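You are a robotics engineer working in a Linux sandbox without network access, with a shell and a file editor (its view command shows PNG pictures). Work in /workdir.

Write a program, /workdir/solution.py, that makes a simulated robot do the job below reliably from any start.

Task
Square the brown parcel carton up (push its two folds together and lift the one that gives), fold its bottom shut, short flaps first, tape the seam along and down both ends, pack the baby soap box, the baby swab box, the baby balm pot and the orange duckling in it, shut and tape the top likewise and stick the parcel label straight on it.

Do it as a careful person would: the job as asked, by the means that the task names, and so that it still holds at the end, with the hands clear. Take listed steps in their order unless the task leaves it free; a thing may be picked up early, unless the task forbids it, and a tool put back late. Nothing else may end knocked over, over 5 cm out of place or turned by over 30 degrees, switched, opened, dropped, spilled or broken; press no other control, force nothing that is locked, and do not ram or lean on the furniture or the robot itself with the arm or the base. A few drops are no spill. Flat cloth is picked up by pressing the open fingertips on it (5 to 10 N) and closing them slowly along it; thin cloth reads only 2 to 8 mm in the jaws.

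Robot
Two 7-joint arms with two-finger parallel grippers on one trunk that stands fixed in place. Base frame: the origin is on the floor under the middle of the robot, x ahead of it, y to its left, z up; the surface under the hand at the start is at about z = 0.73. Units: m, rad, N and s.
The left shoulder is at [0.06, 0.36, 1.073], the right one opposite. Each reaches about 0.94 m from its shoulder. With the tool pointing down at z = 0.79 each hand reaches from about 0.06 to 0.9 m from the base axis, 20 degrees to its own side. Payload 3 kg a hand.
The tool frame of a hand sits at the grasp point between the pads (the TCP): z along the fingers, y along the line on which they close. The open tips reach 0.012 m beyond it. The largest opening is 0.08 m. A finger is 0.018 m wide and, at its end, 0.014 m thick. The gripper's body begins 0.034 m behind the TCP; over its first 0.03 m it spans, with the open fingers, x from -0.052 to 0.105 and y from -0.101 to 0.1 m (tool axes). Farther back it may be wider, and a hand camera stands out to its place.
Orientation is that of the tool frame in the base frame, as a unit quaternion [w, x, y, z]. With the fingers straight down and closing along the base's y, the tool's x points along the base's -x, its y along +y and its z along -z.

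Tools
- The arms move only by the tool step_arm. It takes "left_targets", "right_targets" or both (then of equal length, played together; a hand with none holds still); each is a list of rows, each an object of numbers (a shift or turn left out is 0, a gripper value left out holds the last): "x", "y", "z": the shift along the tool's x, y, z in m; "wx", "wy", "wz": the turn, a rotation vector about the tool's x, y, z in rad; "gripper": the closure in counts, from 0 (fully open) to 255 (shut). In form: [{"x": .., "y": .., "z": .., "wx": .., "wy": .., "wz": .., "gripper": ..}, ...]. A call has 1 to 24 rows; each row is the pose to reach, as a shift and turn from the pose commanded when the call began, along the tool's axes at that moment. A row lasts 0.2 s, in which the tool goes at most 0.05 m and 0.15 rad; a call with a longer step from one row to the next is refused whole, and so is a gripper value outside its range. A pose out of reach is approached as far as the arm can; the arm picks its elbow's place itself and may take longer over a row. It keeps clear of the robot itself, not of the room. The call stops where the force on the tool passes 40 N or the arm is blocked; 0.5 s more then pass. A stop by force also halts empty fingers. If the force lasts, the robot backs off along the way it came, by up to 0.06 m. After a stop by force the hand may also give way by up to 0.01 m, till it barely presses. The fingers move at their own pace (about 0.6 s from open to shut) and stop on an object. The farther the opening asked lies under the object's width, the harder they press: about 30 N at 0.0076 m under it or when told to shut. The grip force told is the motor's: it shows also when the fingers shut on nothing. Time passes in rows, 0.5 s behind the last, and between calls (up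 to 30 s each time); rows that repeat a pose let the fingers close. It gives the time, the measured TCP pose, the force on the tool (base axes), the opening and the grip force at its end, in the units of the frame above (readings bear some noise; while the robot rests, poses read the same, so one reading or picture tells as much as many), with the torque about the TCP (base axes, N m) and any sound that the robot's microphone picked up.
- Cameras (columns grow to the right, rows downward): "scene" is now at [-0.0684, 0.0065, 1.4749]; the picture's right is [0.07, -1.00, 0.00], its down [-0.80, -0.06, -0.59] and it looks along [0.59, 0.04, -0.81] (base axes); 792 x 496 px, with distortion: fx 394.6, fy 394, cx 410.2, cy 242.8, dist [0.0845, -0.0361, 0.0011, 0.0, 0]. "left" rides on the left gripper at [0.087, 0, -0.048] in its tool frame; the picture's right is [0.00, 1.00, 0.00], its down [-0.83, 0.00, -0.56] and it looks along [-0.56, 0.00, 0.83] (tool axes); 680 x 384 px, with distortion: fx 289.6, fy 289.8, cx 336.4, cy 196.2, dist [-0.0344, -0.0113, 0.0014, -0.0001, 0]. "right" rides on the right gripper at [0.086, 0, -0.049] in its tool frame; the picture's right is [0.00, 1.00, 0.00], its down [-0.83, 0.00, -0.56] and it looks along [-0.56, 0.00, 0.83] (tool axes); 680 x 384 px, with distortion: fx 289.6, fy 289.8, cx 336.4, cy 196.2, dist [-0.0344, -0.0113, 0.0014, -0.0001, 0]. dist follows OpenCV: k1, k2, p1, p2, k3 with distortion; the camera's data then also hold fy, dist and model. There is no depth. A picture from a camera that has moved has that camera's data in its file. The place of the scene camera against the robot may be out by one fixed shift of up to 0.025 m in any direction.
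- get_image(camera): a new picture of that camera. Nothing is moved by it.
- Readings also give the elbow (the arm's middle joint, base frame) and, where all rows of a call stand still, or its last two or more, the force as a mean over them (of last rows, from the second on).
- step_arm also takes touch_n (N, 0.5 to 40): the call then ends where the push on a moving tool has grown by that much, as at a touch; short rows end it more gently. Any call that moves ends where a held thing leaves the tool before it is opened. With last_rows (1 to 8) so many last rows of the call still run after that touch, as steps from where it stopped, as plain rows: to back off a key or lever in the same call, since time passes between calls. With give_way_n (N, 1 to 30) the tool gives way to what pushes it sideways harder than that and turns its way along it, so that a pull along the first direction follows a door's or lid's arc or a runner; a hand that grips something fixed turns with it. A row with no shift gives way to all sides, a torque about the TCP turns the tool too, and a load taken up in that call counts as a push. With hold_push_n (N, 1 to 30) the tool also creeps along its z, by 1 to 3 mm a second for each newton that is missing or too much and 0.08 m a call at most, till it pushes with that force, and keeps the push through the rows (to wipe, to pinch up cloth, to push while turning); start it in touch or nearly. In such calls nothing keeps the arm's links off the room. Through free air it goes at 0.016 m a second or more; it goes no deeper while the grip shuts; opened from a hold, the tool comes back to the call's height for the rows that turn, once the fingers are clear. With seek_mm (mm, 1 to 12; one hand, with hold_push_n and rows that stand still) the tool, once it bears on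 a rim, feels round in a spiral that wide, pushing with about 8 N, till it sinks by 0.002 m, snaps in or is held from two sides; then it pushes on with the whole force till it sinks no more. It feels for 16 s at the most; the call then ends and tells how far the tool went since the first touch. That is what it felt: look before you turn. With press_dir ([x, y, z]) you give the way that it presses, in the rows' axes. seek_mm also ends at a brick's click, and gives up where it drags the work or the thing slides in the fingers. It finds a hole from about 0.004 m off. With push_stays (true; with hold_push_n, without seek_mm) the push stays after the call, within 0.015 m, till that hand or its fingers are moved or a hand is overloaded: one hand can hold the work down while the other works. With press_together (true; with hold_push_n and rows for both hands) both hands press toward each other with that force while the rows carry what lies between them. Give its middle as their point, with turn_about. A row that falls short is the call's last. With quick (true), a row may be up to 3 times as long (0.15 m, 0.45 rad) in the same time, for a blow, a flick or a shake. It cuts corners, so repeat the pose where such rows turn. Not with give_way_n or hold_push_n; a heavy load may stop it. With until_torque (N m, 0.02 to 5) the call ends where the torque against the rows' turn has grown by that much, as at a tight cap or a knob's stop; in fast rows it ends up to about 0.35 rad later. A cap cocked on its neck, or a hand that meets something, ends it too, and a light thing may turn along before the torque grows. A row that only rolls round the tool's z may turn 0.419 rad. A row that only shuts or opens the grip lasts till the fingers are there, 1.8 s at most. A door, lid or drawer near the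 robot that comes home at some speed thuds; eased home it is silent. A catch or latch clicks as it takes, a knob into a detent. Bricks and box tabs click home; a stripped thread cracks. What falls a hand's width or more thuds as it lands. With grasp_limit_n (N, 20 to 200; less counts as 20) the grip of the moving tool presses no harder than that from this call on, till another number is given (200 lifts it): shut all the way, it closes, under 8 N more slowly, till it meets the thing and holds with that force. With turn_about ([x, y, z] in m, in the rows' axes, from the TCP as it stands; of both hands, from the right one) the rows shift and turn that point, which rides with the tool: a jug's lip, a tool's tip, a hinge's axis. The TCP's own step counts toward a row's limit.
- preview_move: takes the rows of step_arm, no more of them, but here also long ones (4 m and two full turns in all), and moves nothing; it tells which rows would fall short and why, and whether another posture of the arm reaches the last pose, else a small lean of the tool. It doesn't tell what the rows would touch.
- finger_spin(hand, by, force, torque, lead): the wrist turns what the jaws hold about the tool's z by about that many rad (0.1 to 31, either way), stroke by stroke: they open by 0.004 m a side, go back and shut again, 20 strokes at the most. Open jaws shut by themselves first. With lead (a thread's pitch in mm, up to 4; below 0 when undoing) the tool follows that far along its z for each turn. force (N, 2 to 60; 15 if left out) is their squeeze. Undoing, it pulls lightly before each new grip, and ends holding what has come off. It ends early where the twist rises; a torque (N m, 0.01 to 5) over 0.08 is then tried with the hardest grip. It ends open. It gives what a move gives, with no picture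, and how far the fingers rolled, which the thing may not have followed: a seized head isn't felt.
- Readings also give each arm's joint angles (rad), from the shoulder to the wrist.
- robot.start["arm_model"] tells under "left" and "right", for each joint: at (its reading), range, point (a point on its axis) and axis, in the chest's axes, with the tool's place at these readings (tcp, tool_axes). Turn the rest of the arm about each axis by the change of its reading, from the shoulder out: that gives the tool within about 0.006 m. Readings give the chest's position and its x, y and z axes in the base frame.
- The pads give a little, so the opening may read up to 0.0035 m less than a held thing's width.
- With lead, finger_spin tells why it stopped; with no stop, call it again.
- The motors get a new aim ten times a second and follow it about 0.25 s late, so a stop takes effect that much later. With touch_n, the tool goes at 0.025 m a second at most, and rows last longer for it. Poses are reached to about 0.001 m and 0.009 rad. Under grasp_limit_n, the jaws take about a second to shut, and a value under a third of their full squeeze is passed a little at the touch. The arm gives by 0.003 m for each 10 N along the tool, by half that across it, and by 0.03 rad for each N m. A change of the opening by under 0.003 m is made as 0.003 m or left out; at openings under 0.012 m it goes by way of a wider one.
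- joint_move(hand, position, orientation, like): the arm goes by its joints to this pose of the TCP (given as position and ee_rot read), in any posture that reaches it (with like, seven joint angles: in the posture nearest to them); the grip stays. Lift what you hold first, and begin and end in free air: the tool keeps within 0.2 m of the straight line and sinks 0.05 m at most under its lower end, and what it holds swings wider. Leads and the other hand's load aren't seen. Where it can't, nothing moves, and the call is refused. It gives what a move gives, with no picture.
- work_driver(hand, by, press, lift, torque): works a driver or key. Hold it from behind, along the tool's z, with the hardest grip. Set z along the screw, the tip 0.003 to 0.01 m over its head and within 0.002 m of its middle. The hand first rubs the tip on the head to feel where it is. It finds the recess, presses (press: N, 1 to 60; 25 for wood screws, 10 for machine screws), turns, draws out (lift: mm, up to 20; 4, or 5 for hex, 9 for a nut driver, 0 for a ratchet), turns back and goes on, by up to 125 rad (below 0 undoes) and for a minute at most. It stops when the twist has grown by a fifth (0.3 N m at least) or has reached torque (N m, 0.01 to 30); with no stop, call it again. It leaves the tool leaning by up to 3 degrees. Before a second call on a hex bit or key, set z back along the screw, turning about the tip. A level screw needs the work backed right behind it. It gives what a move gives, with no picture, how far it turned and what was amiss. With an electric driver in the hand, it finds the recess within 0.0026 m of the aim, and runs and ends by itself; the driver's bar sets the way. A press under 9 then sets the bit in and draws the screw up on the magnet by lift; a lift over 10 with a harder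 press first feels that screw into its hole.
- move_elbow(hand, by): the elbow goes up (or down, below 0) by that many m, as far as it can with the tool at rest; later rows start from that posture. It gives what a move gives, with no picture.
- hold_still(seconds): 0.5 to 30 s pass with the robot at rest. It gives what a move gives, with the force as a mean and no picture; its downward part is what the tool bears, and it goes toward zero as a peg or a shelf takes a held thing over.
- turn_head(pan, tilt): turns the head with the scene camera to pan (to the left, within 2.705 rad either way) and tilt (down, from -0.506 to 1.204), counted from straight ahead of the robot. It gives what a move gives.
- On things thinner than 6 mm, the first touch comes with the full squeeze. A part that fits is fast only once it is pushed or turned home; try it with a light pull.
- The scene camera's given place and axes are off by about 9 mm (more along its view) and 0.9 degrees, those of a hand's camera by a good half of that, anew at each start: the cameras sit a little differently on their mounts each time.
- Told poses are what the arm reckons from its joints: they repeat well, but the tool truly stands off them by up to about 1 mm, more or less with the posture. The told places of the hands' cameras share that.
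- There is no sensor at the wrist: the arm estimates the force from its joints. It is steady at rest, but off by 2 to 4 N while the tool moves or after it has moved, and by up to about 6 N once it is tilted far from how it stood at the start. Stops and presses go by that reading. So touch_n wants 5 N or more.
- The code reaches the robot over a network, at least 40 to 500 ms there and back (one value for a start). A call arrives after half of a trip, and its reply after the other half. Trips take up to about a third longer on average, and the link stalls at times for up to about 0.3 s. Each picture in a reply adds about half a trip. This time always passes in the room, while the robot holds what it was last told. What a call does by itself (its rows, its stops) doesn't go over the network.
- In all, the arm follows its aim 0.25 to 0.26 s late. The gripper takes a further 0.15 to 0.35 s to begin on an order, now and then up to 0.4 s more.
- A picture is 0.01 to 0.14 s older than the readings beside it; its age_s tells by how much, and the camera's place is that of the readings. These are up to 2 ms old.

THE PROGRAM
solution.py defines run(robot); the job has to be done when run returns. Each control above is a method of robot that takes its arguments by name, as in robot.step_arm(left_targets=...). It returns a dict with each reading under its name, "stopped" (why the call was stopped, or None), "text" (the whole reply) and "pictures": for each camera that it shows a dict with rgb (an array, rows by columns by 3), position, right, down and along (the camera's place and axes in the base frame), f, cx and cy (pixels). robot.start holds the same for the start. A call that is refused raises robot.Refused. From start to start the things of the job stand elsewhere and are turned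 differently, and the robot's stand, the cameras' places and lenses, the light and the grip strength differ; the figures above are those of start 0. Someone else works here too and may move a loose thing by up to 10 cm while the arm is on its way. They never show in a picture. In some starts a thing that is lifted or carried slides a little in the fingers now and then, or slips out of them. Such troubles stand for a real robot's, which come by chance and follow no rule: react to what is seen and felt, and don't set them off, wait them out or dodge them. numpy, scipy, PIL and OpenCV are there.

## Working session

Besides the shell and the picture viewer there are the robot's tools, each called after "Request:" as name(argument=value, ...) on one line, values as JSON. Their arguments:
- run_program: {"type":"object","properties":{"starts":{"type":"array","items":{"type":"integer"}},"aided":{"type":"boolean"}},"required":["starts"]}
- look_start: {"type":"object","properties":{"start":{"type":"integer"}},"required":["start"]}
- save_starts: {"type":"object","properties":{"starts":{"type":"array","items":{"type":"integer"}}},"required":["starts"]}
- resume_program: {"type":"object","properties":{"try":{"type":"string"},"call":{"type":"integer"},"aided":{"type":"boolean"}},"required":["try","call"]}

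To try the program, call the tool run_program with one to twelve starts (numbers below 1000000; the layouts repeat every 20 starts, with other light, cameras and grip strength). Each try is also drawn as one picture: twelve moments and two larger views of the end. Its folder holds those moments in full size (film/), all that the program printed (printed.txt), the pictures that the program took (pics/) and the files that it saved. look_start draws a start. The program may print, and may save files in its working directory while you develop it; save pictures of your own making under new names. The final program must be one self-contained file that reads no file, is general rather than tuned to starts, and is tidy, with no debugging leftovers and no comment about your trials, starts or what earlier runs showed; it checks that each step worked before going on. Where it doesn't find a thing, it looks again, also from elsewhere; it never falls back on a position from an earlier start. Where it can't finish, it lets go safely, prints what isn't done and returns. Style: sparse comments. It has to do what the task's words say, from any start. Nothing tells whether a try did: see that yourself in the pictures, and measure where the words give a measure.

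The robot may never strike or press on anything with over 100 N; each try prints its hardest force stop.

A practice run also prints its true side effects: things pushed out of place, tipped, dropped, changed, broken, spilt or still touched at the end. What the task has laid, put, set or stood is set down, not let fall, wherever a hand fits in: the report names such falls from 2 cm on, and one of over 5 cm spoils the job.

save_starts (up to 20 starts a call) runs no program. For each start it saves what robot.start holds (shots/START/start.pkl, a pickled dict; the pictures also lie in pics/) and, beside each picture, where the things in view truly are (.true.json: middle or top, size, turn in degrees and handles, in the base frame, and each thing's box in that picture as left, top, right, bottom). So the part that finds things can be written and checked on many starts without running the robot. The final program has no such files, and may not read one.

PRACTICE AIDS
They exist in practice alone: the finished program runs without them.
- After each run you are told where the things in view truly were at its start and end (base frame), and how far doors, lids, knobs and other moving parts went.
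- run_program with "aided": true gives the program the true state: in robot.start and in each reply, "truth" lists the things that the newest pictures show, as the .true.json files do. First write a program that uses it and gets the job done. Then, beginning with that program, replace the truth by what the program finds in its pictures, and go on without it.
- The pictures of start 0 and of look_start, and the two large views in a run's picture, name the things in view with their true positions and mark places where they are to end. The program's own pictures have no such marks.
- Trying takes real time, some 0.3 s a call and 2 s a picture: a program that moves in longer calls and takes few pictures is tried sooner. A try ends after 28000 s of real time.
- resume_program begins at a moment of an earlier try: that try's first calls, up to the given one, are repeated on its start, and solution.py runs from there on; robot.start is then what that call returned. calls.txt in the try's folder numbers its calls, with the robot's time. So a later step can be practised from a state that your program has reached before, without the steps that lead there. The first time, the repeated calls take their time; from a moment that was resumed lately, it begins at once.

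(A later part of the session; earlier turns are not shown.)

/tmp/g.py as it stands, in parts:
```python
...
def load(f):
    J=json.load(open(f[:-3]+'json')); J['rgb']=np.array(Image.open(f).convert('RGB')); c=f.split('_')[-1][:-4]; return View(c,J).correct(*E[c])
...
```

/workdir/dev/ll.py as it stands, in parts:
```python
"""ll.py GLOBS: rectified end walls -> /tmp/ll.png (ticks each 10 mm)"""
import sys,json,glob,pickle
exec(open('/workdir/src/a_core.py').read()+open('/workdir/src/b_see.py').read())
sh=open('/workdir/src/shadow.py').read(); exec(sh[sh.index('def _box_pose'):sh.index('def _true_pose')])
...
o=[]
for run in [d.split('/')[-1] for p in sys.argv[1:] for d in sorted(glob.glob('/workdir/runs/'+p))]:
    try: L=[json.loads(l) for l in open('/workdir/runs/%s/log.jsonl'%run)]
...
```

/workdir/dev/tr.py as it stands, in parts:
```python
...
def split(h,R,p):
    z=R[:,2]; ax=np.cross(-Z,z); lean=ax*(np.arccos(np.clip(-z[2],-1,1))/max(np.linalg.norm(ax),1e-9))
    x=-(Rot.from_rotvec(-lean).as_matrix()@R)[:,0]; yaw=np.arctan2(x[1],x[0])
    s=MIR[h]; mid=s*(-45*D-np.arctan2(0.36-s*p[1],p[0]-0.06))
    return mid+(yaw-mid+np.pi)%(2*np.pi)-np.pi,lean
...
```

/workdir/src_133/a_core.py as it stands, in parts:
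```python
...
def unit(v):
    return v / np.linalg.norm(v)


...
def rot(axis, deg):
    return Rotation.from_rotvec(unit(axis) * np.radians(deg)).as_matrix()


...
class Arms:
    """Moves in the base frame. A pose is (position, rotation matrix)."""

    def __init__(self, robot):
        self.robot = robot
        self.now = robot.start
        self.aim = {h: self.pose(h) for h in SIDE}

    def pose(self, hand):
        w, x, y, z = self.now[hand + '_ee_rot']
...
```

View /tmp/fin.png

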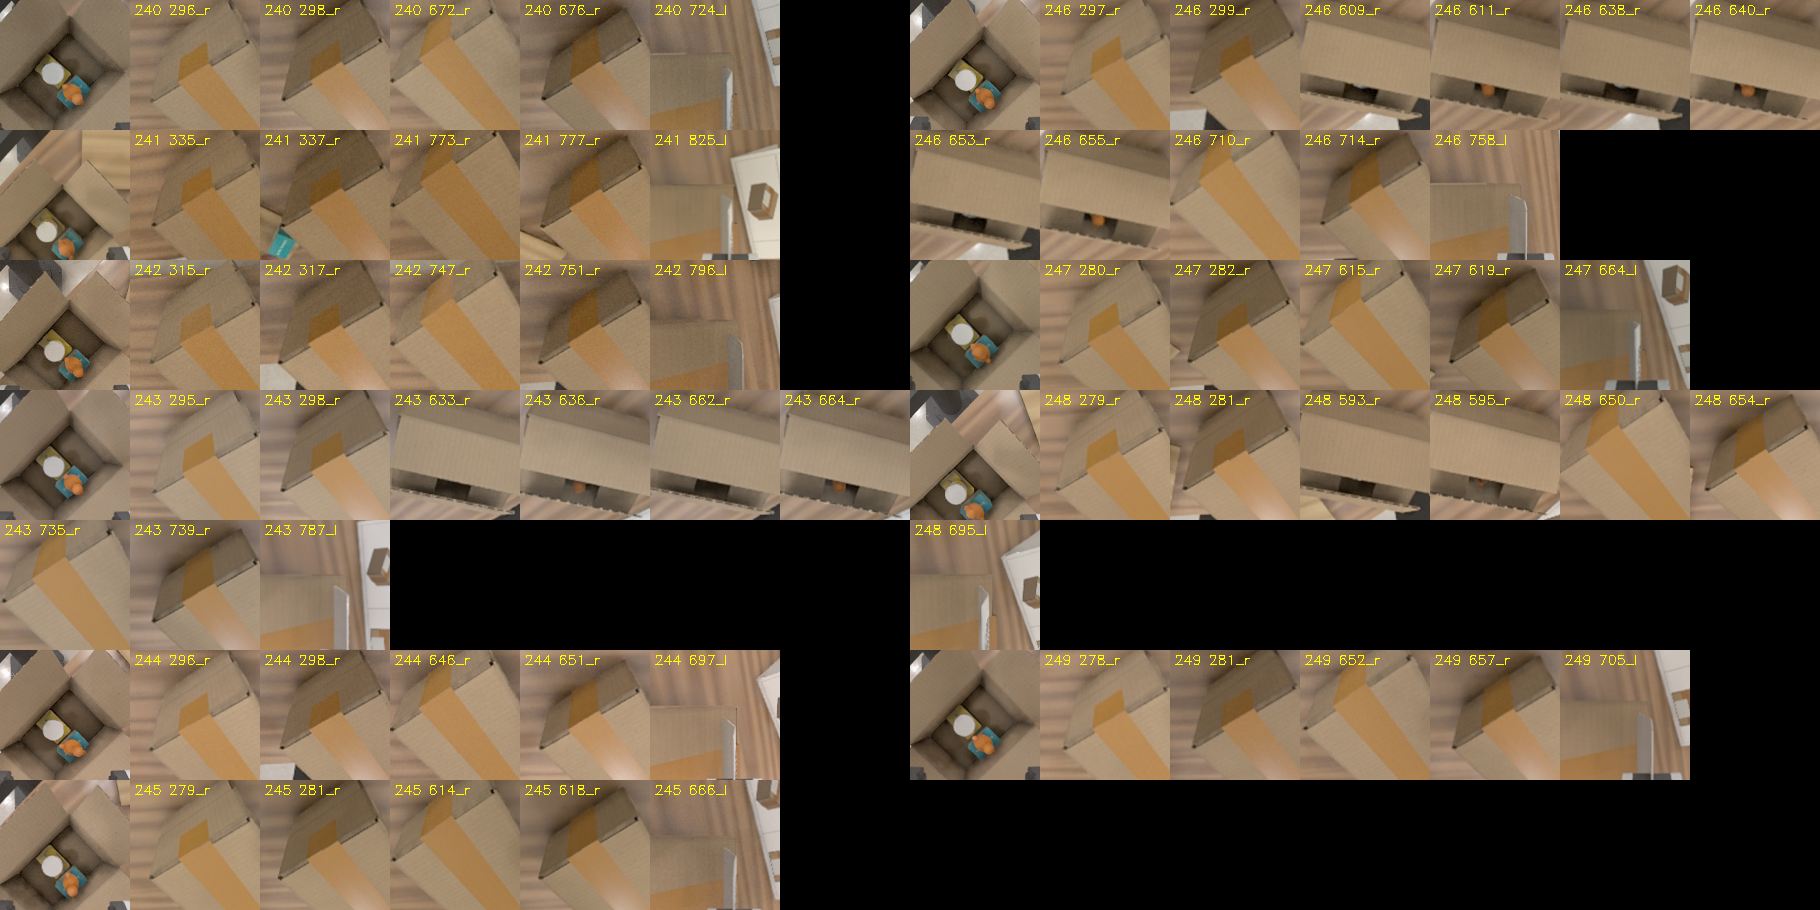

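View /tmp/endv.png

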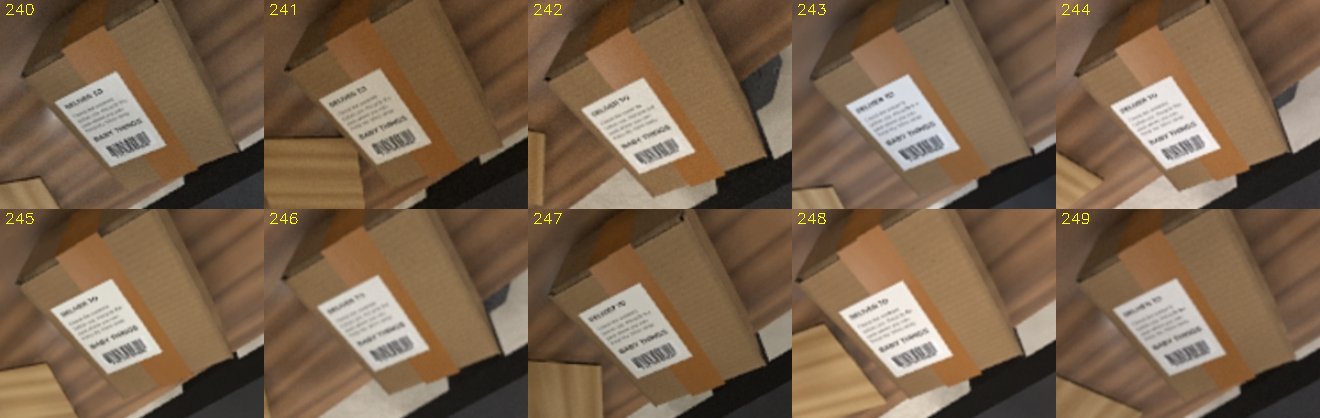

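```bash
cd /workdir && cat > dev/ll2.py <<'EOF'
"""ll2.py GLOBS: rectified end walls (bottom tape) of unlogged runs -> /tmp/ll.png (ticks each 10 mm)"""
import sys,json,glob
exec(open('/workdir/src/a_core.py').read())
import cv2
o=[]
for d in [d for p in sys.argv[1:] for d in sorted(glob.glob('/workdir/runs/'+p))]:
    for f in sorted(glob.glob(d+'/pics/*right.png'),key=lambda f:int(f.split('/')[-1].split('_')[0])):
        J=json.load(open(f[:-3]+'json')); e=np.array(J['position']); a=np.array(J['along']); pitch=np.degrees(np.arccos(-a[2])); h=unit(a*(1,1,0)+1e-9); H=0.22
        if abs(e[2]-0.9165-H)<0.003 and abs(pitch-6-np.degrees(np.arctan2(0.14,H)))<1.5:
            m=e+0.14*h-H*Z; u=-rot(Z,35)@h; n=np.cross(Z,u)
            y,z=np.meshgrid(np.arange(-0.04,0.04,0.0006),np.arange(0.02,-0.076,-0.0006))
            P=m+y[...,None]*n+z[...,None]*Z
            q=(P-e)@np.array([J['right'],J['down'],J['along']]).T
            px=np.float32(np.array([J['cx'],J['cy']])+J['f']*q[...,:2]/q[...,2:])
            im=np.uint8(255*(cv2.remap(cv2.imread(f),px[...,0],px[...,1],cv2.INTER_CUBIC)/255.)**0.65)
            for k in range(8): r=int((0.02+0.01*k)/0.0006); im[r:r+1,:10]=255
            cv2.putText(im,'%s %s'%(d[-3:],'F' if u[0]>0 else 'N'),(2,12),0,.42,(0,255,255),1); o.append(im)
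C=min(10,len(o)); o+=[o[0]*0]*(-len(o)%C)
cv2.imwrite('/tmp/ll.png',np.vstack([np.hstack(o[i:i+C]) for i in range(0,len(o),C)]))
EOF
python3 dev/ll2.py '133_*'
```

```text
(no output)
```

View /tmp/ll.png

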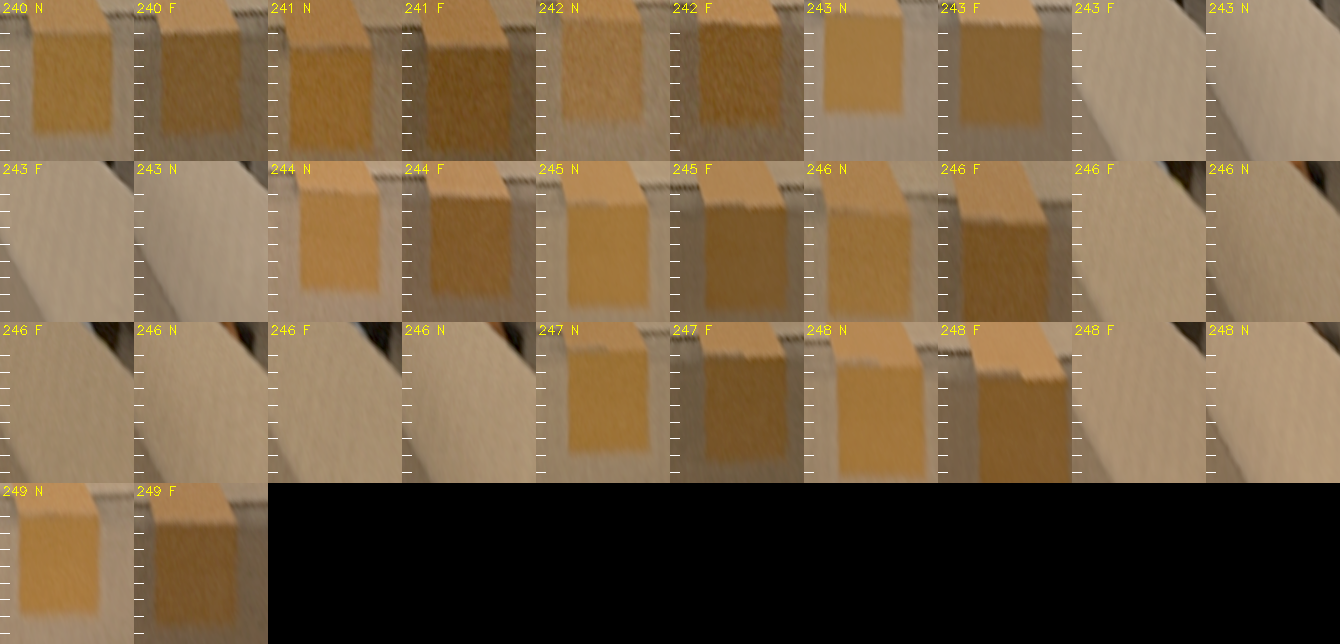

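Request:
run_program(starts=[231,250,251,252,253,254,255,256,257,258,259])

```text
start 231: the program ran to its end; ended at 1579 s after 690 calls; force stops 0; side effects: none; picture: runs/134_start231/film.png
truly, at the start (base frame, m): baby soap box middle [0.389, 0.242, 0.754], turned -36.0 degrees; brown parcel carton inside top [0.442, -0.311, 0.808], turned 48.0 degrees; baby swab box middle [0.439, 0.113, 0.759], turned -26.0 degrees; baby balm pot middle [0.346, 0.166, 0.758], turned -120.0 degrees; orange duckling middle [0.482, 0.189, 0.761], turned 170.0 degrees; parcel label middle [0.624, 0.174, 0.805], turned -110.0 degrees; label feeder middle [0.649, 0.165, 0.767], turned -110.0 degrees; brown parcel carton left bottom flap middle [0.452, -0.36, 0.738], turned to 0.0 degrees (shut 90.0, open 0.0); brown parcel carton left wall middle [0.385, -0.3, 0.738], turned to 2.0 degrees (shut 90.0, open 0.0); brown parcel carton front bottom flap middle [0.475, -0.34, 0.732], turned to 0.0 degrees (shut 90.0, open 0.0); brown parcel carton back bottom flap middle [0.576, -0.229, 0.741], turned to 0.0 degrees (shut 90.0, open 0.0); brown parcel carton back wall middle [0.506, -0.166, 0.741], turned to 178.0 degrees (shut 90.0, open 0.0); brown parcel carton left top flap middle [0.319, -0.24, 0.738], turned to 0.0 degrees (shut 90.0, open 0.0); brown parcel carton front top flap middle [0.336, -0.215, 0.732], turned to 0.0 degrees (shut 90.0, open 0.0); brown parcel carton right wall middle [0.526, -0.144, 0.734], turned to 2.0 degrees (shut 90.0, open 0.0); blue tape gun middle [0.461, -0.536, 0.759], turned -3.0 degrees
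truly, at the end (base frame, m): brown parcel carton middle [0.465, -0.238, 0.788], turned 163.0 degrees; parcel label middle [0.481, -0.132, 0.845], turned -105.0 degrees; blue tape gun middle [0.461, -0.536, 0.759], turned -2.0 degrees
truly, parts that move: brown parcel carton left bottom flap turns from 90 (shut) to 0 (open) degrees: 0 at the start, 0 to 112.2 on the way, 89.7 at the end; brown parcel carton left wall turns from 90 (shut) to 0 (open) degrees: 2 at the start, 2 to 135 on the way, 89.6 at the end; brown parcel carton front bottom flap turns from 90 (shut) to 0 (open) degrees: 0 at the start, -0.2 to 90.3 on the way, 89.6 at the end; brown parcel carton back bottom flap turns from 90 (shut) to 0 (open) degrees: 0 at the start, -12.8 to 90.3 on the way, 89.6 at the end; brown parcel carton back wall turns from 90 (shut) to 0 (open) degrees: 178 at the start, 45 to 178 on the way, 90.4 at the end; brown parcel carton left top flap turns from 90 (shut) to 0 (open) degrees: 0 at the start, -82.2 to 113.7 on the way, 89.9 at the end; brown parcel carton front top flap turns from 90 (shut) to 0 (open) degrees: 0 at the start, -85.7 to 90.3 on the way, 90.1 at the end; brown parcel carton right wall turns from 90 (shut) to 0 (open) degrees: 2 at the start, 2 to 89.8 on the way, 89.6 at the end
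The parcel is packed, taped and labelled.

start 250: the program ran to its end; ended at 1211 s after 558 calls; force stops 5, the hardest at 44 N; side effects: none; picture: runs/134_start250/film.png
truly, at the start (base frame, m): brown parcel carton middle [0.549, -0.197, 0.732], turned 11.0 degrees; baby soap box middle [0.57, 0.155, 0.754], turned -72.0 degrees; brown parcel carton inside top [0.559, -0.246, 0.808], turned 11.0 degrees; baby swab box middle [0.534, 0.021, 0.759], turned -62.0 degrees; baby balm pot middle [0.49, 0.119, 0.758], turned -156.0 degrees; orange duckling middle [0.614, 0.057, 0.761], turned 134.0 degrees; parcel label middle [0.734, 0.09, 0.805], turned -88.0 degrees; brown parcel carton left wall middle [0.519, -0.203, 0.738], turned to 2.0 degrees (shut 90.0, open 0.0); brown parcel carton left bottom flap middle [0.537, -0.291, 0.738], turned to 0.0 degrees (shut 90.0, open 0.0); brown parcel carton front bottom flap middle [0.568, -0.289, 0.732], turned to 0.0 degrees (shut 90.0, open 0.0); brown parcel carton left top flap middle [0.502, -0.115, 0.738], turned to 0.0 degrees (shut 90.0, open 0.0); gift board middle [0.554, 0.087, 0.734], turned -156.0 degrees; brown parcel carton front top flap middle [0.53, -0.105, 0.732], turned to 0.0 degrees (shut 90.0, open 0.0); label feeder middle [0.76, 0.091, 0.767], turned -88.0 degrees; brown parcel carton back wall middle [0.696, -0.167, 0.741], turned to 178.0 degrees (shut 90.0, open 0.0); brown parcel carton back bottom flap middle [0.715, -0.259, 0.741], turned to 0.0 degrees (shut 90.0, open 0.0)
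truly, at the end (base frame, m): brown parcel carton middle [0.551, -0.195, 0.787], turned -88.0 degrees; baby soap box middle [0.445, -0.199, 0.75], turned 2.0 degrees; brown parcel carton inside top [0.474, -0.197, 0.738], turned -88.0 degrees; baby swab box middle [0.522, -0.197, 0.758], turned 91.0 degrees; baby balm pot middle [0.45, -0.2, 0.786], turned -156.0 degrees; orange duckling middle [0.653, 0.082, 0.751], turned 123.0 degrees; parcel label middle [0.734, 0.09, 0.805], turned -88.0 degrees; brown parcel carton right top flap middle [0.478, -0.33, 0.867], turned to -43.6 degrees (shut 90.0, open 0.0); blue tape gun middle [0.564, -0.651, 0.759], turned 0.0 degrees
truly, parts that move: brown parcel carton left wall turns from 90 (shut) to 0 (open) degrees: 2 at the start, 2 to 135 on the way, 90 at the end; brown parcel carton left bottom flap turns from 90 (shut) to 0 (open) degrees: 0 at the start, 0 to 114 on the way, 89.8 at the end; brown parcel carton front bottom flap turns from 90 (shut) to 0 (open) degrees: 0 at the start, -1.2 to 90.3 on the way, 90.1 at the end; brown parcel carton left top flap turns from 90 (shut) to 0 (open) degrees: 0 at the start, -80.7 to 0.4 on the way, -43.8 at the end; brown parcel carton front top flap turns from 90 (shut) to 0 (open) degrees: 0 at the start, -79 to 4.1 on the way, -42.6 at the end; brown parcel carton back wall turns from 90 (shut) to 0 (open) degrees: 178 at the start, 45 to 178 on the way, 90 at the end; brown parcel carton back bottom flap turns from 90 (shut) to 0 (open) degrees: 0 at the start, -24.6 to 90.3 on the way, 90.1 at the end; brown parcel carton back top flap turns from 90 (shut) to 0 (open) degrees: 0 at the start, -79.8 to 1.8 on the way, -43.4 at the end
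While trying to pack the orange duckling: stopped in row 8 (left hand): the held thing left the tool; the commanded pose is now the measured one
While trying to pack the orange duckling: stopped in row 5 (left hand): the force on the tool passed its limit at 40 N (the readings are from after the stop); the commanded pose is now the measured one
While trying to pack the orange duckling: stopped in row 5 (left hand): the force on the tool passed its limit at 40 N (the readings are from after the stop); the commanded pose is now the measured one
While trying to pack the orange duckling: stopped in row 5 (left hand): the force on the tool passed its limit at 40 N (the readings are from after the stop); the commanded pose is now the measured one
While trying to pack the orange duckling: stopped in row 5 (left hand): the force on the tool passed its limit at 40 N (the readings are from after the stop); the commanded pose is now the measured one
While trying to pack the orange duckling: stopped in row 5 (left hand): the force on the tool passed its limit at 44 N (the readings are from after the stop); the commanded pose is now the measured one
Not done: pack the orange duckling; fold the top shut; tape the top; stick the label on; put the tape gun back

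start 251: the program ran to its end; ended at 1409 s after 685 calls; force stops 1, the hardest at 40 N; side effects: none; picture: runs/134_start251/film.png
truly, at the start (base frame, m): baby soap box middle [0.389, 0.242, 0.754], turned -36.0 degrees; brown parcel carton inside top [0.442, -0.311, 0.808], turned 48.0 degrees; baby swab box middle [0.439, 0.113, 0.759], turned -26.0 degrees; baby balm pot middle [0.346, 0.166, 0.758], turned -120.0 degrees; orange duckling middle [0.482, 0.189, 0.761], turned 170.0 degrees; parcel label middle [0.624, 0.173, 0.805], turned -110.0 degrees; brown parcel carton back bottom flap middle [0.576, -0.229, 0.741], turned to 0.0 degrees (shut 90.0, open 0.0); brown parcel carton front bottom flap middle [0.475, -0.341, 0.732], turned to 0.0 degrees (shut 90.0, open 0.0); brown parcel carton left bottom flap middle [0.452, -0.36, 0.738], turned to 0.0 degrees (shut 90.0, open 0.0); label feeder middle [0.649, 0.164, 0.767], turned -110.0 degrees; blue tape gun middle [0.461, -0.536, 0.759], turned -3.0 degrees; brown parcel carton back wall middle [0.506, -0.166, 0.741], turned to 178.0 degrees (shut 90.0, open 0.0); parcel leaflet middle [0.825, -0.217, 0.863], turned -107.0 degrees; brown parcel carton left wall middle [0.385, -0.3, 0.738], turned to 2.0 degrees (shut 90.0, open 0.0); gift board middle [0.416, 0.177, 0.734], turned -120.0 degrees; brown parcel carton left top flap middle [0.319, -0.24, 0.738], turned to 0.0 degrees (shut 90.0, open 0.0)
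truly, at the end (base frame, m): brown parcel carton middle [0.441, -0.231, 0.787], turned 165.0 degrees; parcel label middle [0.473, -0.13, 0.845], turned -105.0 degrees; blue tape gun middle [0.461, -0.536, 0.759], turned -3.0 degrees
truly, parts that move: brown parcel carton back bottom flap turns from 90 (shut) to 0 (open) degrees: 0 at the start, -24.9 to 90.3 on the way, 90 at the end; brown parcel carton front bottom flap turns from 90 (shut) to 0 (open) degrees: 0 at the start, 0 to 90.3 on the way, 90 at the end; brown parcel carton left bottom flap turns from 90 (shut) to 0 (open) degrees: 0 at the start, 0 to 113.6 on the way, 89.7 at the end; brown parcel carton back wall turns from 90 (shut) to 0 (open) degrees: 178 at the start, 45 to 178 on the way, 90.4 at the end; brown parcel carton left wall turns from 90 (shut) to 0 (open) degrees: 2 at the start, 2 to 135 on the way, 89.6 at the end; brown parcel carton left top flap turns from 90 (shut) to 0 (open) degrees: 0 at the start, -80.6 to 112.2 on the way, 89.7 at the end; brown parcel carton back top flap turns from 90 (shut) to 0 (open) degrees: 0 at the start, -80 to 90.3 on the way, 89.7 at the end; brown parcel carton front top flap turns from 90 (shut) to 0 (open) degrees: 0 at the start, -79.8 to 90.3 on the way, 89.6 at the end
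The parcel is packed, taped and labelled.

start 252: the program ran to its end; ended at 1417 s after 684 calls; force stops 0; side effects: none; picture: runs/134_start252/film.png
truly, at the start (base frame, m): brown parcel carton middle [0.473, -0.128, 0.732], turned 40.0 degrees; baby soap box middle [0.451, 0.334, 0.754], turned -73.0 degrees; brown parcel carton inside top [0.505, -0.166, 0.808], turned 40.0 degrees; baby swab box middle [0.411, 0.202, 0.759], turned -63.0 degrees; baby balm pot middle [0.37, 0.301, 0.758], turned -157.0 degrees; orange duckling middle [0.492, 0.236, 0.761], turned 133.0 degrees; parcel label middle [0.708, 0.15, 0.805], turned -100.0 degrees; gift board middle [0.432, 0.267, 0.734], turned -157.0 degrees; brown parcel carton left bottom flap middle [0.508, -0.216, 0.738], turned to 0.0 degrees (shut 90.0, open 0.0); brown parcel carton front bottom flap middle [0.533, -0.2, 0.732], turned to 0.0 degrees (shut 90.0, open 0.0); brown parcel carton left wall middle [0.45, -0.148, 0.738], turned to 2.0 degrees (shut 90.0, open 0.0); brown parcel carton back bottom flap middle [0.648, -0.103, 0.741], turned to 0.0 degrees (shut 90.0, open 0.0); blue tape gun middle [0.47, -0.471, 0.759], turned 16.0 degrees; brown parcel carton back top flap middle [0.527, 0.04, 0.741], turned to 0.0 degrees (shut 90.0, open 0.0); brown parcel carton right top flap middle [0.552, 0.057, 0.734], turned to -0.0 degrees (shut 90.0, open 0.0); brown parcel carton back wall middle [0.587, -0.031, 0.741], turned to 178.0 degrees (shut 90.0, open 0.0)
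truly, at the end (base frame, m): brown parcel carton middle [0.444, -0.23, 0.787], turned 165.0 degrees; parcel label middle [0.473, -0.13, 0.847], turned -105.0 degrees; blue tape gun middle [0.47, -0.469, 0.759], turned 17.0 degrees
truly, parts that move: brown parcel carton left bottom flap turns from 90 (shut) to 0 (open) degrees: 0 at the start, 0 to 112.7 on the way, 89.7 at the end; brown parcel carton front bottom flap turns from 90 (shut) to 0 (open) degrees: 0 at the start, 0 to 90.3 on the way, 90 at the end; brown parcel carton left wall turns from 90 (shut) to 0 (open) degrees: 2 at the start, 2 to 135 on the way, 89.7 at the end; brown parcel carton back bottom flap turns from 90 (shut) to 0 (open) degrees: 0 at the start, -12.6 to 90.3 on the way, 90 at the end; brown parcel carton back top flap turns from 90 (shut) to 0 (open) degrees: 0 at the start, -79.9 to 90.3 on the way, 90.1 at the end; brown parcel carton right top flap turns from 90 (shut) to 0 (open) degrees: -0 at the start, -80.4 to 112.5 on the way, 89.8 at the end; brown parcel carton back wall turns from 90 (shut) to 0 (open) degrees: 178 at the start, 45 to 178 on the way, 90.3 at the end; brown parcel carton left top flap turns from 90 (shut) to 0 (open) degrees: 0 at the start, -79.7 to 111.8 on the way, 89.8 at the end
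The parcel is packed, taped and labelled.

start 253: the program ran to its end; ended at 1683 s after 668 calls; force stops 0; side effects: none; picture: runs/134_start253/film.png
truly, at the start (base frame, m): baby soap box middle [0.452, 0.322, 0.754], turned -102.0 degrees; brown parcel carton inside top [0.431, -0.28, 0.808], turned 31.0 degrees; baby swab box middle [0.354, 0.225, 0.759], turned -92.0 degrees; baby balm pot middle [0.364, 0.331, 0.758], turned 174.0 degrees; orange duckling middle [0.441, 0.216, 0.761], turned 104.0 degrees; parcel label middle [0.588, 0.157, 0.805], turned -108.0 degrees; brown parcel carton back bottom flap middle [0.582, -0.242, 0.741], turned to 0.0 degrees (shut 90.0, open 0.0); brown parcel carton front bottom flap middle [0.453, -0.318, 0.732], turned to 0.0 degrees (shut 90.0, open 0.0); label feeder middle [0.613, 0.149, 0.767], turned -108.0 degrees; brown parcel carton left bottom flap middle [0.425, -0.33, 0.738], turned to 0.0 degrees (shut 90.0, open 0.0); brown parcel carton back wall middle [0.534, -0.161, 0.741], turned to 178.0 degrees (shut 90.0, open 0.0); blue tape gun middle [0.419, -0.469, 0.759], turned -13.0 degrees; brown parcel carton right wall middle [0.56, -0.146, 0.734], turned to 2.0 degrees (shut 90.0, open 0.0); brown parcel carton left wall middle [0.379, -0.253, 0.738], turned to 2.0 degrees (shut 90.0, open 0.0); brown parcel carton back top flap middle [0.486, -0.08, 0.741], turned to 0.0 degrees (shut 90.0, open 0.0); brown parcel carton right top flap middle [0.514, -0.068, 0.734], turned to -0.0 degrees (shut 90.0, open 0.0)
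truly, at the end (base frame, m): brown parcel carton middle [0.444, -0.231, 0.787], turned 165.0 degrees; parcel label middle [0.475, -0.128, 0.845], turned -105.0 degrees; blue tape gun middle [0.421, -0.47, 0.759], turned -12.0 degrees; gift board middle [0.404, 0.272, 0.734], turned 174.0 degrees
truly, parts that move: brown parcel carton back bottom flap turns from 90 (shut) to 0 (open) degrees: 0 at the start, -25.2 to 90.3 on the way, 90 at the end; brown parcel carton front bottom flap turns from 90 (shut) to 0 (open) degrees: 0 at the start, 0 to 90.3 on the way, 90 at the end; brown parcel carton left bottom flap turns from 90 (shut) to 0 (open) degrees: 0 at the start, 0 to 113.1 on the way, 89.7 at the end; brown parcel carton back wall turns from 90 (shut) to 0 (open) degrees: 178 at the start, 45 to 178 on the way, 90.5 at the end; brown parcel carton right wall turns from 90 (shut) to 0 (open) degrees: 2 at the start, 2 to 89.8 on the way, 89.5 at the end; brown parcel carton left wall turns from 90 (shut) to 0 (open) degrees: 2 at the start, 2 to 135 on the way, 89.5 at the end; brown parcel carton back top flap turns from 90 (shut) to 0 (open) degrees: 0 at the start, -79.9 to 90.3 on the way, 89.7 at the end; brown parcel carton right top flap turns from 90 (shut) to 0 (open) degrees: -0 at the start, -80.6 to 113.4 on the way, 89.7 at the end
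The parcel is packed, taped and labelled.

start 254: the program ran to its end; ended at 1491 s after 663 calls; force stops 0; side effects: none; picture: runs/134_start254/film.png
truly, at the start (base frame, m): brown parcel carton middle [0.563, -0.013, 0.732], turned 9.0 degrees; baby soap box middle [0.516, 0.205, 0.754], turned 130.0 degrees; brown parcel carton inside top [0.571, -0.062, 0.808], turned 9.0 degrees; baby swab box middle [0.5, 0.343, 0.759], turned 140.0 degrees; baby balm pot middle [0.577, 0.269, 0.758], turned 46.0 degrees; orange duckling middle [0.439, 0.28, 0.761], turned -24.0 degrees; parcel label middle [0.734, 0.281, 0.805], turned -68.0 degrees; gift board middle [0.506, 0.275, 0.734], turned 46.0 degrees; label feeder middle [0.758, 0.291, 0.767], turned -68.0 degrees; brown parcel carton left top flap middle [0.518, 0.07, 0.738], turned to 0.0 degrees (shut 90.0, open 0.0); brown parcel carton front top flap middle [0.547, 0.079, 0.732], turned to 0.0 degrees (shut 90.0, open 0.0); brown parcel carton left wall middle [0.533, -0.018, 0.738], turned to 2.0 degrees (shut 90.0, open 0.0); brown parcel carton left bottom flap middle [0.548, -0.107, 0.738], turned to 0.0 degrees (shut 90.0, open 0.0); brown parcel carton back top flap middle [0.695, 0.104, 0.741], turned to 0.0 degrees (shut 90.0, open 0.0); brown parcel carton front bottom flap middle [0.578, -0.106, 0.732], turned to 0.0 degrees (shut 90.0, open 0.0); brown parcel carton back wall middle [0.711, 0.011, 0.741], turned to 178.0 degrees (shut 90.0, open 0.0)
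truly, at the end (base frame, m): brown parcel carton middle [0.441, -0.229, 0.787], turned 165.0 degrees; parcel label middle [0.47, -0.126, 0.845], turned -105.0 degrees
truly, parts that move: brown parcel carton left top flap turns from 90 (shut) to 0 (open) degrees: 0 at the start, -80.9 to 113.1 on the way, 89.7 at the end; brown parcel carton front top flap turns from 90 (shut) to 0 (open) degrees: 0 at the start, -79.6 to 90.3 on the way, 89.8 at the end; brown parcel carton left wall turns from 90 (shut) to 0 (open) degrees: 2 at the start, 2 to 135 on the way, 89.1 at the end; brown parcel carton left bottom flap turns from 90 (shut) to 0 (open) degrees: 0 at the start, 0 to 114.2 on the way, 89.7 at the end; brown parcel carton back top flap turns from 90 (shut) to 0 (open) degrees: 0 at the start, -79.9 to 90.3 on the way, 89.9 at the end; brown parcel carton front bottom flap turns from 90 (shut) to 0 (open) degrees: 0 at the start, -0.9 to 90.3 on the way, 90 at the end; brown parcel carton back wall turns from 90 (shut) to 0 (open) degrees: 178 at the start, 45 to 178 on the way, 90.9 at the end; brown parcel carton back bottom flap turns from 90 (shut) to 0 (open) degrees: 0 at the start, -23.6 to 90.3 on the way, 90 at the end
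The parcel is packed, taped and labelled.

start 255: the program ran to its end; ended at 1478 s after 665 calls; force stops 0; side effects: none; picture: runs/134_start255/film.png
truly, at the start (base frame, m): brown parcel carton middle [0.494, -0.199, 0.732], turned -15.0 degrees; baby soap box middle [0.432, 0.116, 0.754], turned 23.0 degrees; brown parcel carton inside top [0.481, -0.247, 0.808], turned -15.0 degrees; baby swab box middle [0.568, 0.09, 0.759], turned 33.0 degrees; baby balm pot middle [0.474, 0.039, 0.758], turned -61.0 degrees; orange duckling middle [0.525, 0.167, 0.761], turned -131.0 degrees; parcel label middle [0.747, 0.16, 0.805], turned -65.0 degrees; brown parcel carton left bottom flap middle [0.441, -0.278, 0.738], turned to 0.0 degrees (shut 90.0, open 0.0); brown parcel carton front bottom flap middle [0.469, -0.29, 0.732], turned to 0.0 degrees (shut 90.0, open 0.0); gift board middle [0.501, 0.105, 0.734], turned -61.0 degrees; brown parcel carton back bottom flap middle [0.614, -0.329, 0.741], turned to 0.0 degrees (shut 90.0, open 0.0); blue tape gun middle [0.565, -0.462, 0.759], turned -15.0 degrees; brown parcel carton left wall middle [0.465, -0.191, 0.738], turned to 2.0 degrees (shut 90.0, open 0.0); brown parcel carton back wall middle [0.639, -0.239, 0.741], turned to 178.0 degrees (shut 90.0, open 0.0); brown parcel carton left top flap middle [0.489, -0.104, 0.738], turned to 0.0 degrees (shut 90.0, open 0.0); brown parcel carton front top flap middle [0.519, -0.109, 0.732], turned to 0.0 degrees (shut 90.0, open 0.0)
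truly, at the end (base frame, m): brown parcel carton middle [0.441, -0.255, 0.787], turned 165.0 degrees; parcel label middle [0.474, -0.152, 0.845], turned -105.0 degrees; blue tape gun middle [0.565, -0.459, 0.759], turned -15.0 degrees
truly, parts that move: brown parcel carton left bottom flap turns from 90 (shut) to 0 (open) degrees: 0 at the start, 0 to 114.6 on the way, 89.7 at the end; brown parcel carton front bottom flap turns from 90 (shut) to 0 (open) degrees: 0 at the start, -0.6 to 90.3 on the way, 90 at the end; brown parcel carton back bottom flap turns from 90 (shut) to 0 (open) degrees: 0 at the start, -24.8 to 90.3 on the way, 90 at the end; brown parcel carton left wall turns from 90 (shut) to 0 (open) degrees: 2 at the start, 2 to 135 on the way, 89.7 at the end; brown parcel carton back wall turns from 90 (shut) to 0 (open) degrees: 178 at the start, 45 to 178 on the way, 90.3 at the end; brown parcel carton left top flap turns from 90 (shut) to 0 (open) degrees: 0 at the start, -80.7 to 110.8 on the way, 89.8 at the end; brown parcel carton front top flap turns from 90 (shut) to 0 (open) degrees: 0 at the start, -80 to 90.3 on the way, 90.1 at the end; brown parcel carton back top flap turns from 90 (shut) to 0 (open) degrees: 0 at the start, -80 to 90.3 on the way, 90.1 at the end
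While trying to pack the baby swab box: the baby swab box has been moved
The parcel is packed, taped and labelled.

start 256: the program ran to its end; ended at 1487 s after 701 calls; force stops 0; side effects: none; picture: runs/134_start256/film.png
truly, at the start (base frame, m): brown parcel carton middle [0.476, -0.196, 0.732], turned -10.0 degrees; baby soap box middle [0.515, 0.283, 0.754], turned -81.0 degrees; brown parcel carton inside top [0.467, -0.245, 0.808], turned -10.0 degrees; baby swab box middle [0.457, 0.157, 0.759], turned -71.0 degrees; baby balm pot middle [0.43, 0.261, 0.758], turned -165.0 degrees; orange duckling middle [0.542, 0.18, 0.761], turned 125.0 degrees; parcel label middle [0.686, 0.091, 0.805], turned -96.0 degrees; gift board middle [0.487, 0.219, 0.734], turned -165.0 degrees; brown parcel carton left wall middle [0.446, -0.19, 0.738], turned to 2.0 degrees (shut 90.0, open 0.0); brown parcel carton back wall middle [0.623, -0.223, 0.741], turned to 178.0 degrees (shut 90.0, open 0.0); brown parcel carton left bottom flap middle [0.43, -0.279, 0.738], turned to 0.0 degrees (shut 90.0, open 0.0); brown parcel carton front bottom flap middle [0.459, -0.288, 0.732], turned to 0.0 degrees (shut 90.0, open 0.0); brown parcel carton left top flap middle [0.462, -0.102, 0.738], turned to 0.0 degrees (shut 90.0, open 0.0); brown parcel carton back bottom flap middle [0.606, -0.315, 0.741], turned to 0.0 degrees (shut 90.0, open 0.0); brown parcel carton front top flap middle [0.493, -0.104, 0.732], turned to 0.0 degrees (shut 90.0, open 0.0); brown parcel carton back top flap middle [0.64, -0.131, 0.741], turned to 0.0 degrees (shut 90.0, open 0.0)
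truly, at the end (base frame, m): brown parcel carton middle [0.447, -0.233, 0.787], turned 165.0 degrees; parcel label middle [0.484, -0.132, 0.845], turned -105.0 degrees; blue tape gun middle [0.513, -0.495, 0.759], turned 3.0 degrees
truly, parts that move: brown parcel carton left wall turns from 90 (shut) to 0 (open) degrees: 2 at the start, 2 to 135 on the way, 88.9 at the end; brown parcel carton back wall turns from 90 (shut) to 0 (open) degrees: 178 at the start, 45 to 178 on the way, 91.1 at the end; brown parcel carton left bottom flap turns from 90 (shut) to 0 (open) degrees: 0 at the start, 0 to 115.4 on the way, 89.7 at the end; brown parcel carton front bottom flap turns from 90 (shut) to 0 (open) degrees: 0 at the start, 0 to 90.3 on the way, 90 at the end; brown parcel carton left top flap turns from 90 (shut) to 0 (open) degrees: 0 at the start, -81.7 to 113.3 on the way, 89.9 at the end; brown parcel carton back bottom flap turns from 90 (shut) to 0 (open) degrees: 0 at the start, -16.6 to 90.3 on the way, 90 at the end; brown parcel carton front top flap turns from 90 (shut) to 0 (open) degrees: 0 at the start, -80.6 to 90.3 on the way, 90.1 at the end; brown parcel carton back top flap turns from 90 (shut) to 0 (open) degrees: 0 at the start, -79.8 to 90.3 on the way, 90.2 at the end
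The parcel is packed, taped and labelled.

start 257: the program ran to its end; ended at 2045 s after 798 calls; force stops 0; side effects: none; picture: runs/134_start257/film.png
truly, at the start (base frame, m): brown parcel carton middle [0.496, -0.028, 0.732], turned -39.0 degrees; baby soap box middle [0.393, 0.289, 0.754], turned -1.0 degrees; brown parcel carton inside top [0.465, -0.066, 0.808], turned -39.0 degrees; baby swab box middle [0.506, 0.209, 0.759], turned 9.0 degrees; baby balm pot middle [0.4, 0.201, 0.758], turned -85.0 degrees; orange duckling middle [0.499, 0.297, 0.761], turned -155.0 degrees; parcel label middle [0.715, 0.323, 0.805], turned -54.0 degrees; brown parcel carton back bottom flap middle [0.554, -0.195, 0.741], turned to 0.0 degrees (shut 90.0, open 0.0); brown parcel carton back wall middle [0.613, -0.121, 0.741], turned to 178.0 degrees (shut 90.0, open 0.0); brown parcel carton front bottom flap middle [0.437, -0.101, 0.732], turned to 0.0 degrees (shut 90.0, open 0.0); brown parcel carton left bottom flap middle [0.416, -0.079, 0.738], turned to 0.0 degrees (shut 90.0, open 0.0); brown parcel carton left wall middle [0.473, -0.009, 0.738], turned to 2.0 degrees (shut 90.0, open 0.0); gift board middle [0.451, 0.25, 0.734], turned -85.0 degrees; brown parcel carton back top flap middle [0.672, -0.048, 0.741], turned to 0.0 degrees (shut 90.0, open 0.0); label feeder middle [0.735, 0.339, 0.767], turned -54.0 degrees; brown parcel carton front top flap middle [0.555, 0.046, 0.732], turned to 0.0 degrees (shut 90.0, open 0.0)
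truly, at the end (base frame, m): brown parcel carton middle [0.447, -0.219, 0.789], turned 165.0 degrees; parcel label middle [0.476, -0.117, 0.846], turned -106.0 degrees
truly, parts that move: brown parcel carton back bottom flap turns from 90 (shut) to 0 (open) degrees: 0 at the start, -12.9 to 90.3 on the way, 89.3 at the end; brown parcel carton back wall turns from 90 (shut) to 0 (open) degrees: 178 at the start, 45 to 178 on the way, 90.3 at the end; brown parcel carton front bottom flap turns from 90 (shut) to 0 (open) degrees: 0 at the start, -0.9 to 90.3 on the way, 89.5 at the end; brown parcel carton left bottom flap turns from 90 (shut) to 0 (open) degrees: 0 at the start, 0 to 114.5 on the way, 89.7 at the end; brown parcel carton left wall turns from 90 (shut) to 0 (open) degrees: 2 at the start, 2 to 135 on the way, 89.7 at the end; brown parcel carton back top flap turns from 90 (shut) to 0 (open) degrees: 0 at the start, -76.3 to 90.3 on the way, 90.2 at the end; brown parcel carton front top flap turns from 90 (shut) to 0 (open) degrees: 0 at the start, -89 to 90.3 on the way, 90.2 at the end; brown parcel carton left top flap turns from 90 (shut) to 0 (open) degrees: 0 at the start, -83.9 to 115.9 on the way, 89.9 at the end
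While trying to turn the carton over: the carton has been moved
While trying to tape the top: stopped in row 9 (right hand): the held thing left the tool; the commanded pose is now the measured one
The parcel is packed, taped and labelled.

start 258: the program ran to its end; ended at 1472 s after 665 calls; force stops 0; side effects: none; picture: runs/134_start258/film.png
truly, at the start (base frame, m): brown parcel carton middle [0.43, -0.16, 0.732], turned -18.0 degrees; baby soap box middle [0.495, 0.124, 0.754], turned -175.0 degrees; brown parcel carton inside top [0.415, -0.207, 0.808], turned -18.0 degrees; baby swab box middle [0.373, 0.189, 0.759], turned -165.0 degrees; baby balm pot middle [0.478, 0.21, 0.758], turned 101.0 degrees; orange duckling middle [0.39, 0.103, 0.761], turned 31.0 degrees; parcel label middle [0.631, 0.279, 0.805], turned -118.0 degrees; gift board middle [0.433, 0.155, 0.734], turned 101.0 degrees; label feeder middle [0.654, 0.266, 0.767], turned -118.0 degrees; brown parcel carton back bottom flap middle [0.543, -0.296, 0.741], turned to 0.0 degrees (shut 90.0, open 0.0); blue tape gun middle [0.455, -0.414, 0.759], turned -7.0 degrees; brown parcel carton front bottom flap middle [0.401, -0.249, 0.732], turned to 0.0 degrees (shut 90.0, open 0.0); brown parcel carton back wall middle [0.573, -0.207, 0.741], turned to 178.0 degrees (shut 90.0, open 0.0); brown parcel carton left bottom flap middle [0.374, -0.236, 0.738], turned to 0.0 degrees (shut 90.0, open 0.0); brown parcel carton left wall middle [0.402, -0.151, 0.738], turned to 2.0 degrees (shut 90.0, open 0.0); brown parcel carton left top flap middle [0.43, -0.065, 0.738], turned to 0.0 degrees (shut 90.0, open 0.0)
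truly, at the end (base frame, m): brown parcel carton middle [0.439, -0.229, 0.787], turned 165.0 degrees; parcel label middle [0.472, -0.128, 0.845], turned -105.0 degrees; blue tape gun middle [0.455, -0.412, 0.759], turned -6.0 degrees
truly, parts that move: brown parcel carton back bottom flap turns from 90 (shut) to 0 (open) degrees: 0 at the start, -24.5 to 90.3 on the way, 90 at the end; brown parcel carton front bottom flap turns from 90 (shut) to 0 (open) degrees: 0 at the start, 0 to 90.3 on the way, 90 at the end; brown parcel carton back wall turns from 90 (shut) to 0 (open) degrees: 178 at the start, 45 to 178 on the way, 90.3 at the end; brown parcel carton left bottom flap turns from 90 (shut) to 0 (open) degrees: 0 at the start, 0 to 113 on the way, 89.7 at the end; brown parcel carton left wall turns from 90 (shut) to 0 (open) degrees: 2 at the start, 2 to 135 on the way, 89.7 at the end; brown parcel carton left top flap turns from 90 (shut) to 0 (open) degrees: 0 at the start, -80.5 to 112.3 on the way, 89.9 at the end; brown parcel carton back top flap turns from 90 (shut) to 0 (open) degrees: 0 at the start, -79.9 to 90.3 on the way, 90.2 at the end; brown parcel carton front top flap turns from 90 (shut) to 0 (open) degrees: 0 at the start, -79.1 to 90.3 on the way, 90.2 at the end
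The parcel is packed, taped and labelled.

start 259: the program ran to its end; ended at 1453 s after 695 calls; force stops 0; side effects: none; picture: runs/134_start259/film.png
truly, at the start (base frame, m): brown parcel carton middle [0.496, -0.112, 0.732], turned 0.0 degrees; baby soap box middle [0.394, 0.339, 0.754], turned 5.0 degrees; brown parcel carton inside top [0.496, -0.161, 0.808], turned 0.0 degrees; baby swab box middle [0.516, 0.273, 0.759], turned 15.0 degrees; baby balm pot middle [0.411, 0.252, 0.758], turned -79.0 degrees; orange duckling middle [0.499, 0.359, 0.761], turned -149.0 degrees; parcel label middle [0.673, 0.148, 0.805], turned -67.0 degrees; gift board middle [0.456, 0.307, 0.734], turned -79.0 degrees; brown parcel carton left bottom flap middle [0.466, -0.202, 0.738], turned to 0.0 degrees (shut 90.0, open 0.0); brown parcel carton front bottom flap middle [0.496, -0.206, 0.732], turned to 0.0 degrees (shut 90.0, open 0.0); brown parcel carton left wall middle [0.465, -0.112, 0.738], turned to 2.0 degrees (shut 90.0, open 0.0); brown parcel carton back bottom flap middle [0.646, -0.205, 0.741], turned to 0.0 degrees (shut 90.0, open 0.0); label feeder middle [0.696, 0.158, 0.767], turned -67.0 degrees; blue tape gun middle [0.467, -0.401, 0.759], turned -7.0 degrees; brown parcel carton back wall middle [0.645, -0.112, 0.741], turned to 178.0 degrees (shut 90.0, open 0.0); brown parcel carton left top flap middle [0.465, -0.022, 0.738], turned to 0.0 degrees (shut 90.0, open 0.0)
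truly, at the end (base frame, m): brown parcel carton middle [0.44, -0.23, 0.787], turned 165.0 degrees; parcel label middle [0.472, -0.129, 0.845], turned -106.0 degrees; blue tape gun middle [0.467, -0.399, 0.759], turned -6.0 degrees; gift board middle [0.456, 0.307, 0.734], turned -79.0 degrees
truly, parts that move: brown parcel carton left bottom flap turns from 90 (shut) to 0 (open) degrees: 0 at the start, 0 to 113.4 on the way, 89.7 at the end; brown parcel carton front bottom flap turns from 90 (shut) to 0 (open) degrees: 0 at the start, 0 to 90.3 on the way, 90 at the end; brown parcel carton left wall turns from 90 (shut) to 0 (open) degrees: 2 at the start, 2 to 135 on the way, 89.7 at the end; brown parcel carton back bottom flap turns from 90 (shut) to 0 (open) degrees: 0 at the start, -16 to 90.3 on the way, 90 at the end; brown parcel carton back wall turns from 90 (shut) to 0 (open) degrees: 178 at the start, 45 to 178 on the way, 90.3 at the end; brown parcel carton left top flap turns from 90 (shut) to 0 (open) degrees: 0 at the start, -80.2 to 111.7 on the way, 89.9 at the end; brown parcel carton front top flap turns from 90 (shut) to 0 (open) degrees: 0 at the start, -79.4 to 90.3 on the way, 90.2 at the end; brown parcel carton back top flap turns from 90 (shut) to 0 (open) degrees: 0 at the start, -79.5 to 90.3 on the way, 90.2 at the end
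While trying to turn the carton over: the carton has been moved
The parcel is packed, taped and labelled.
```

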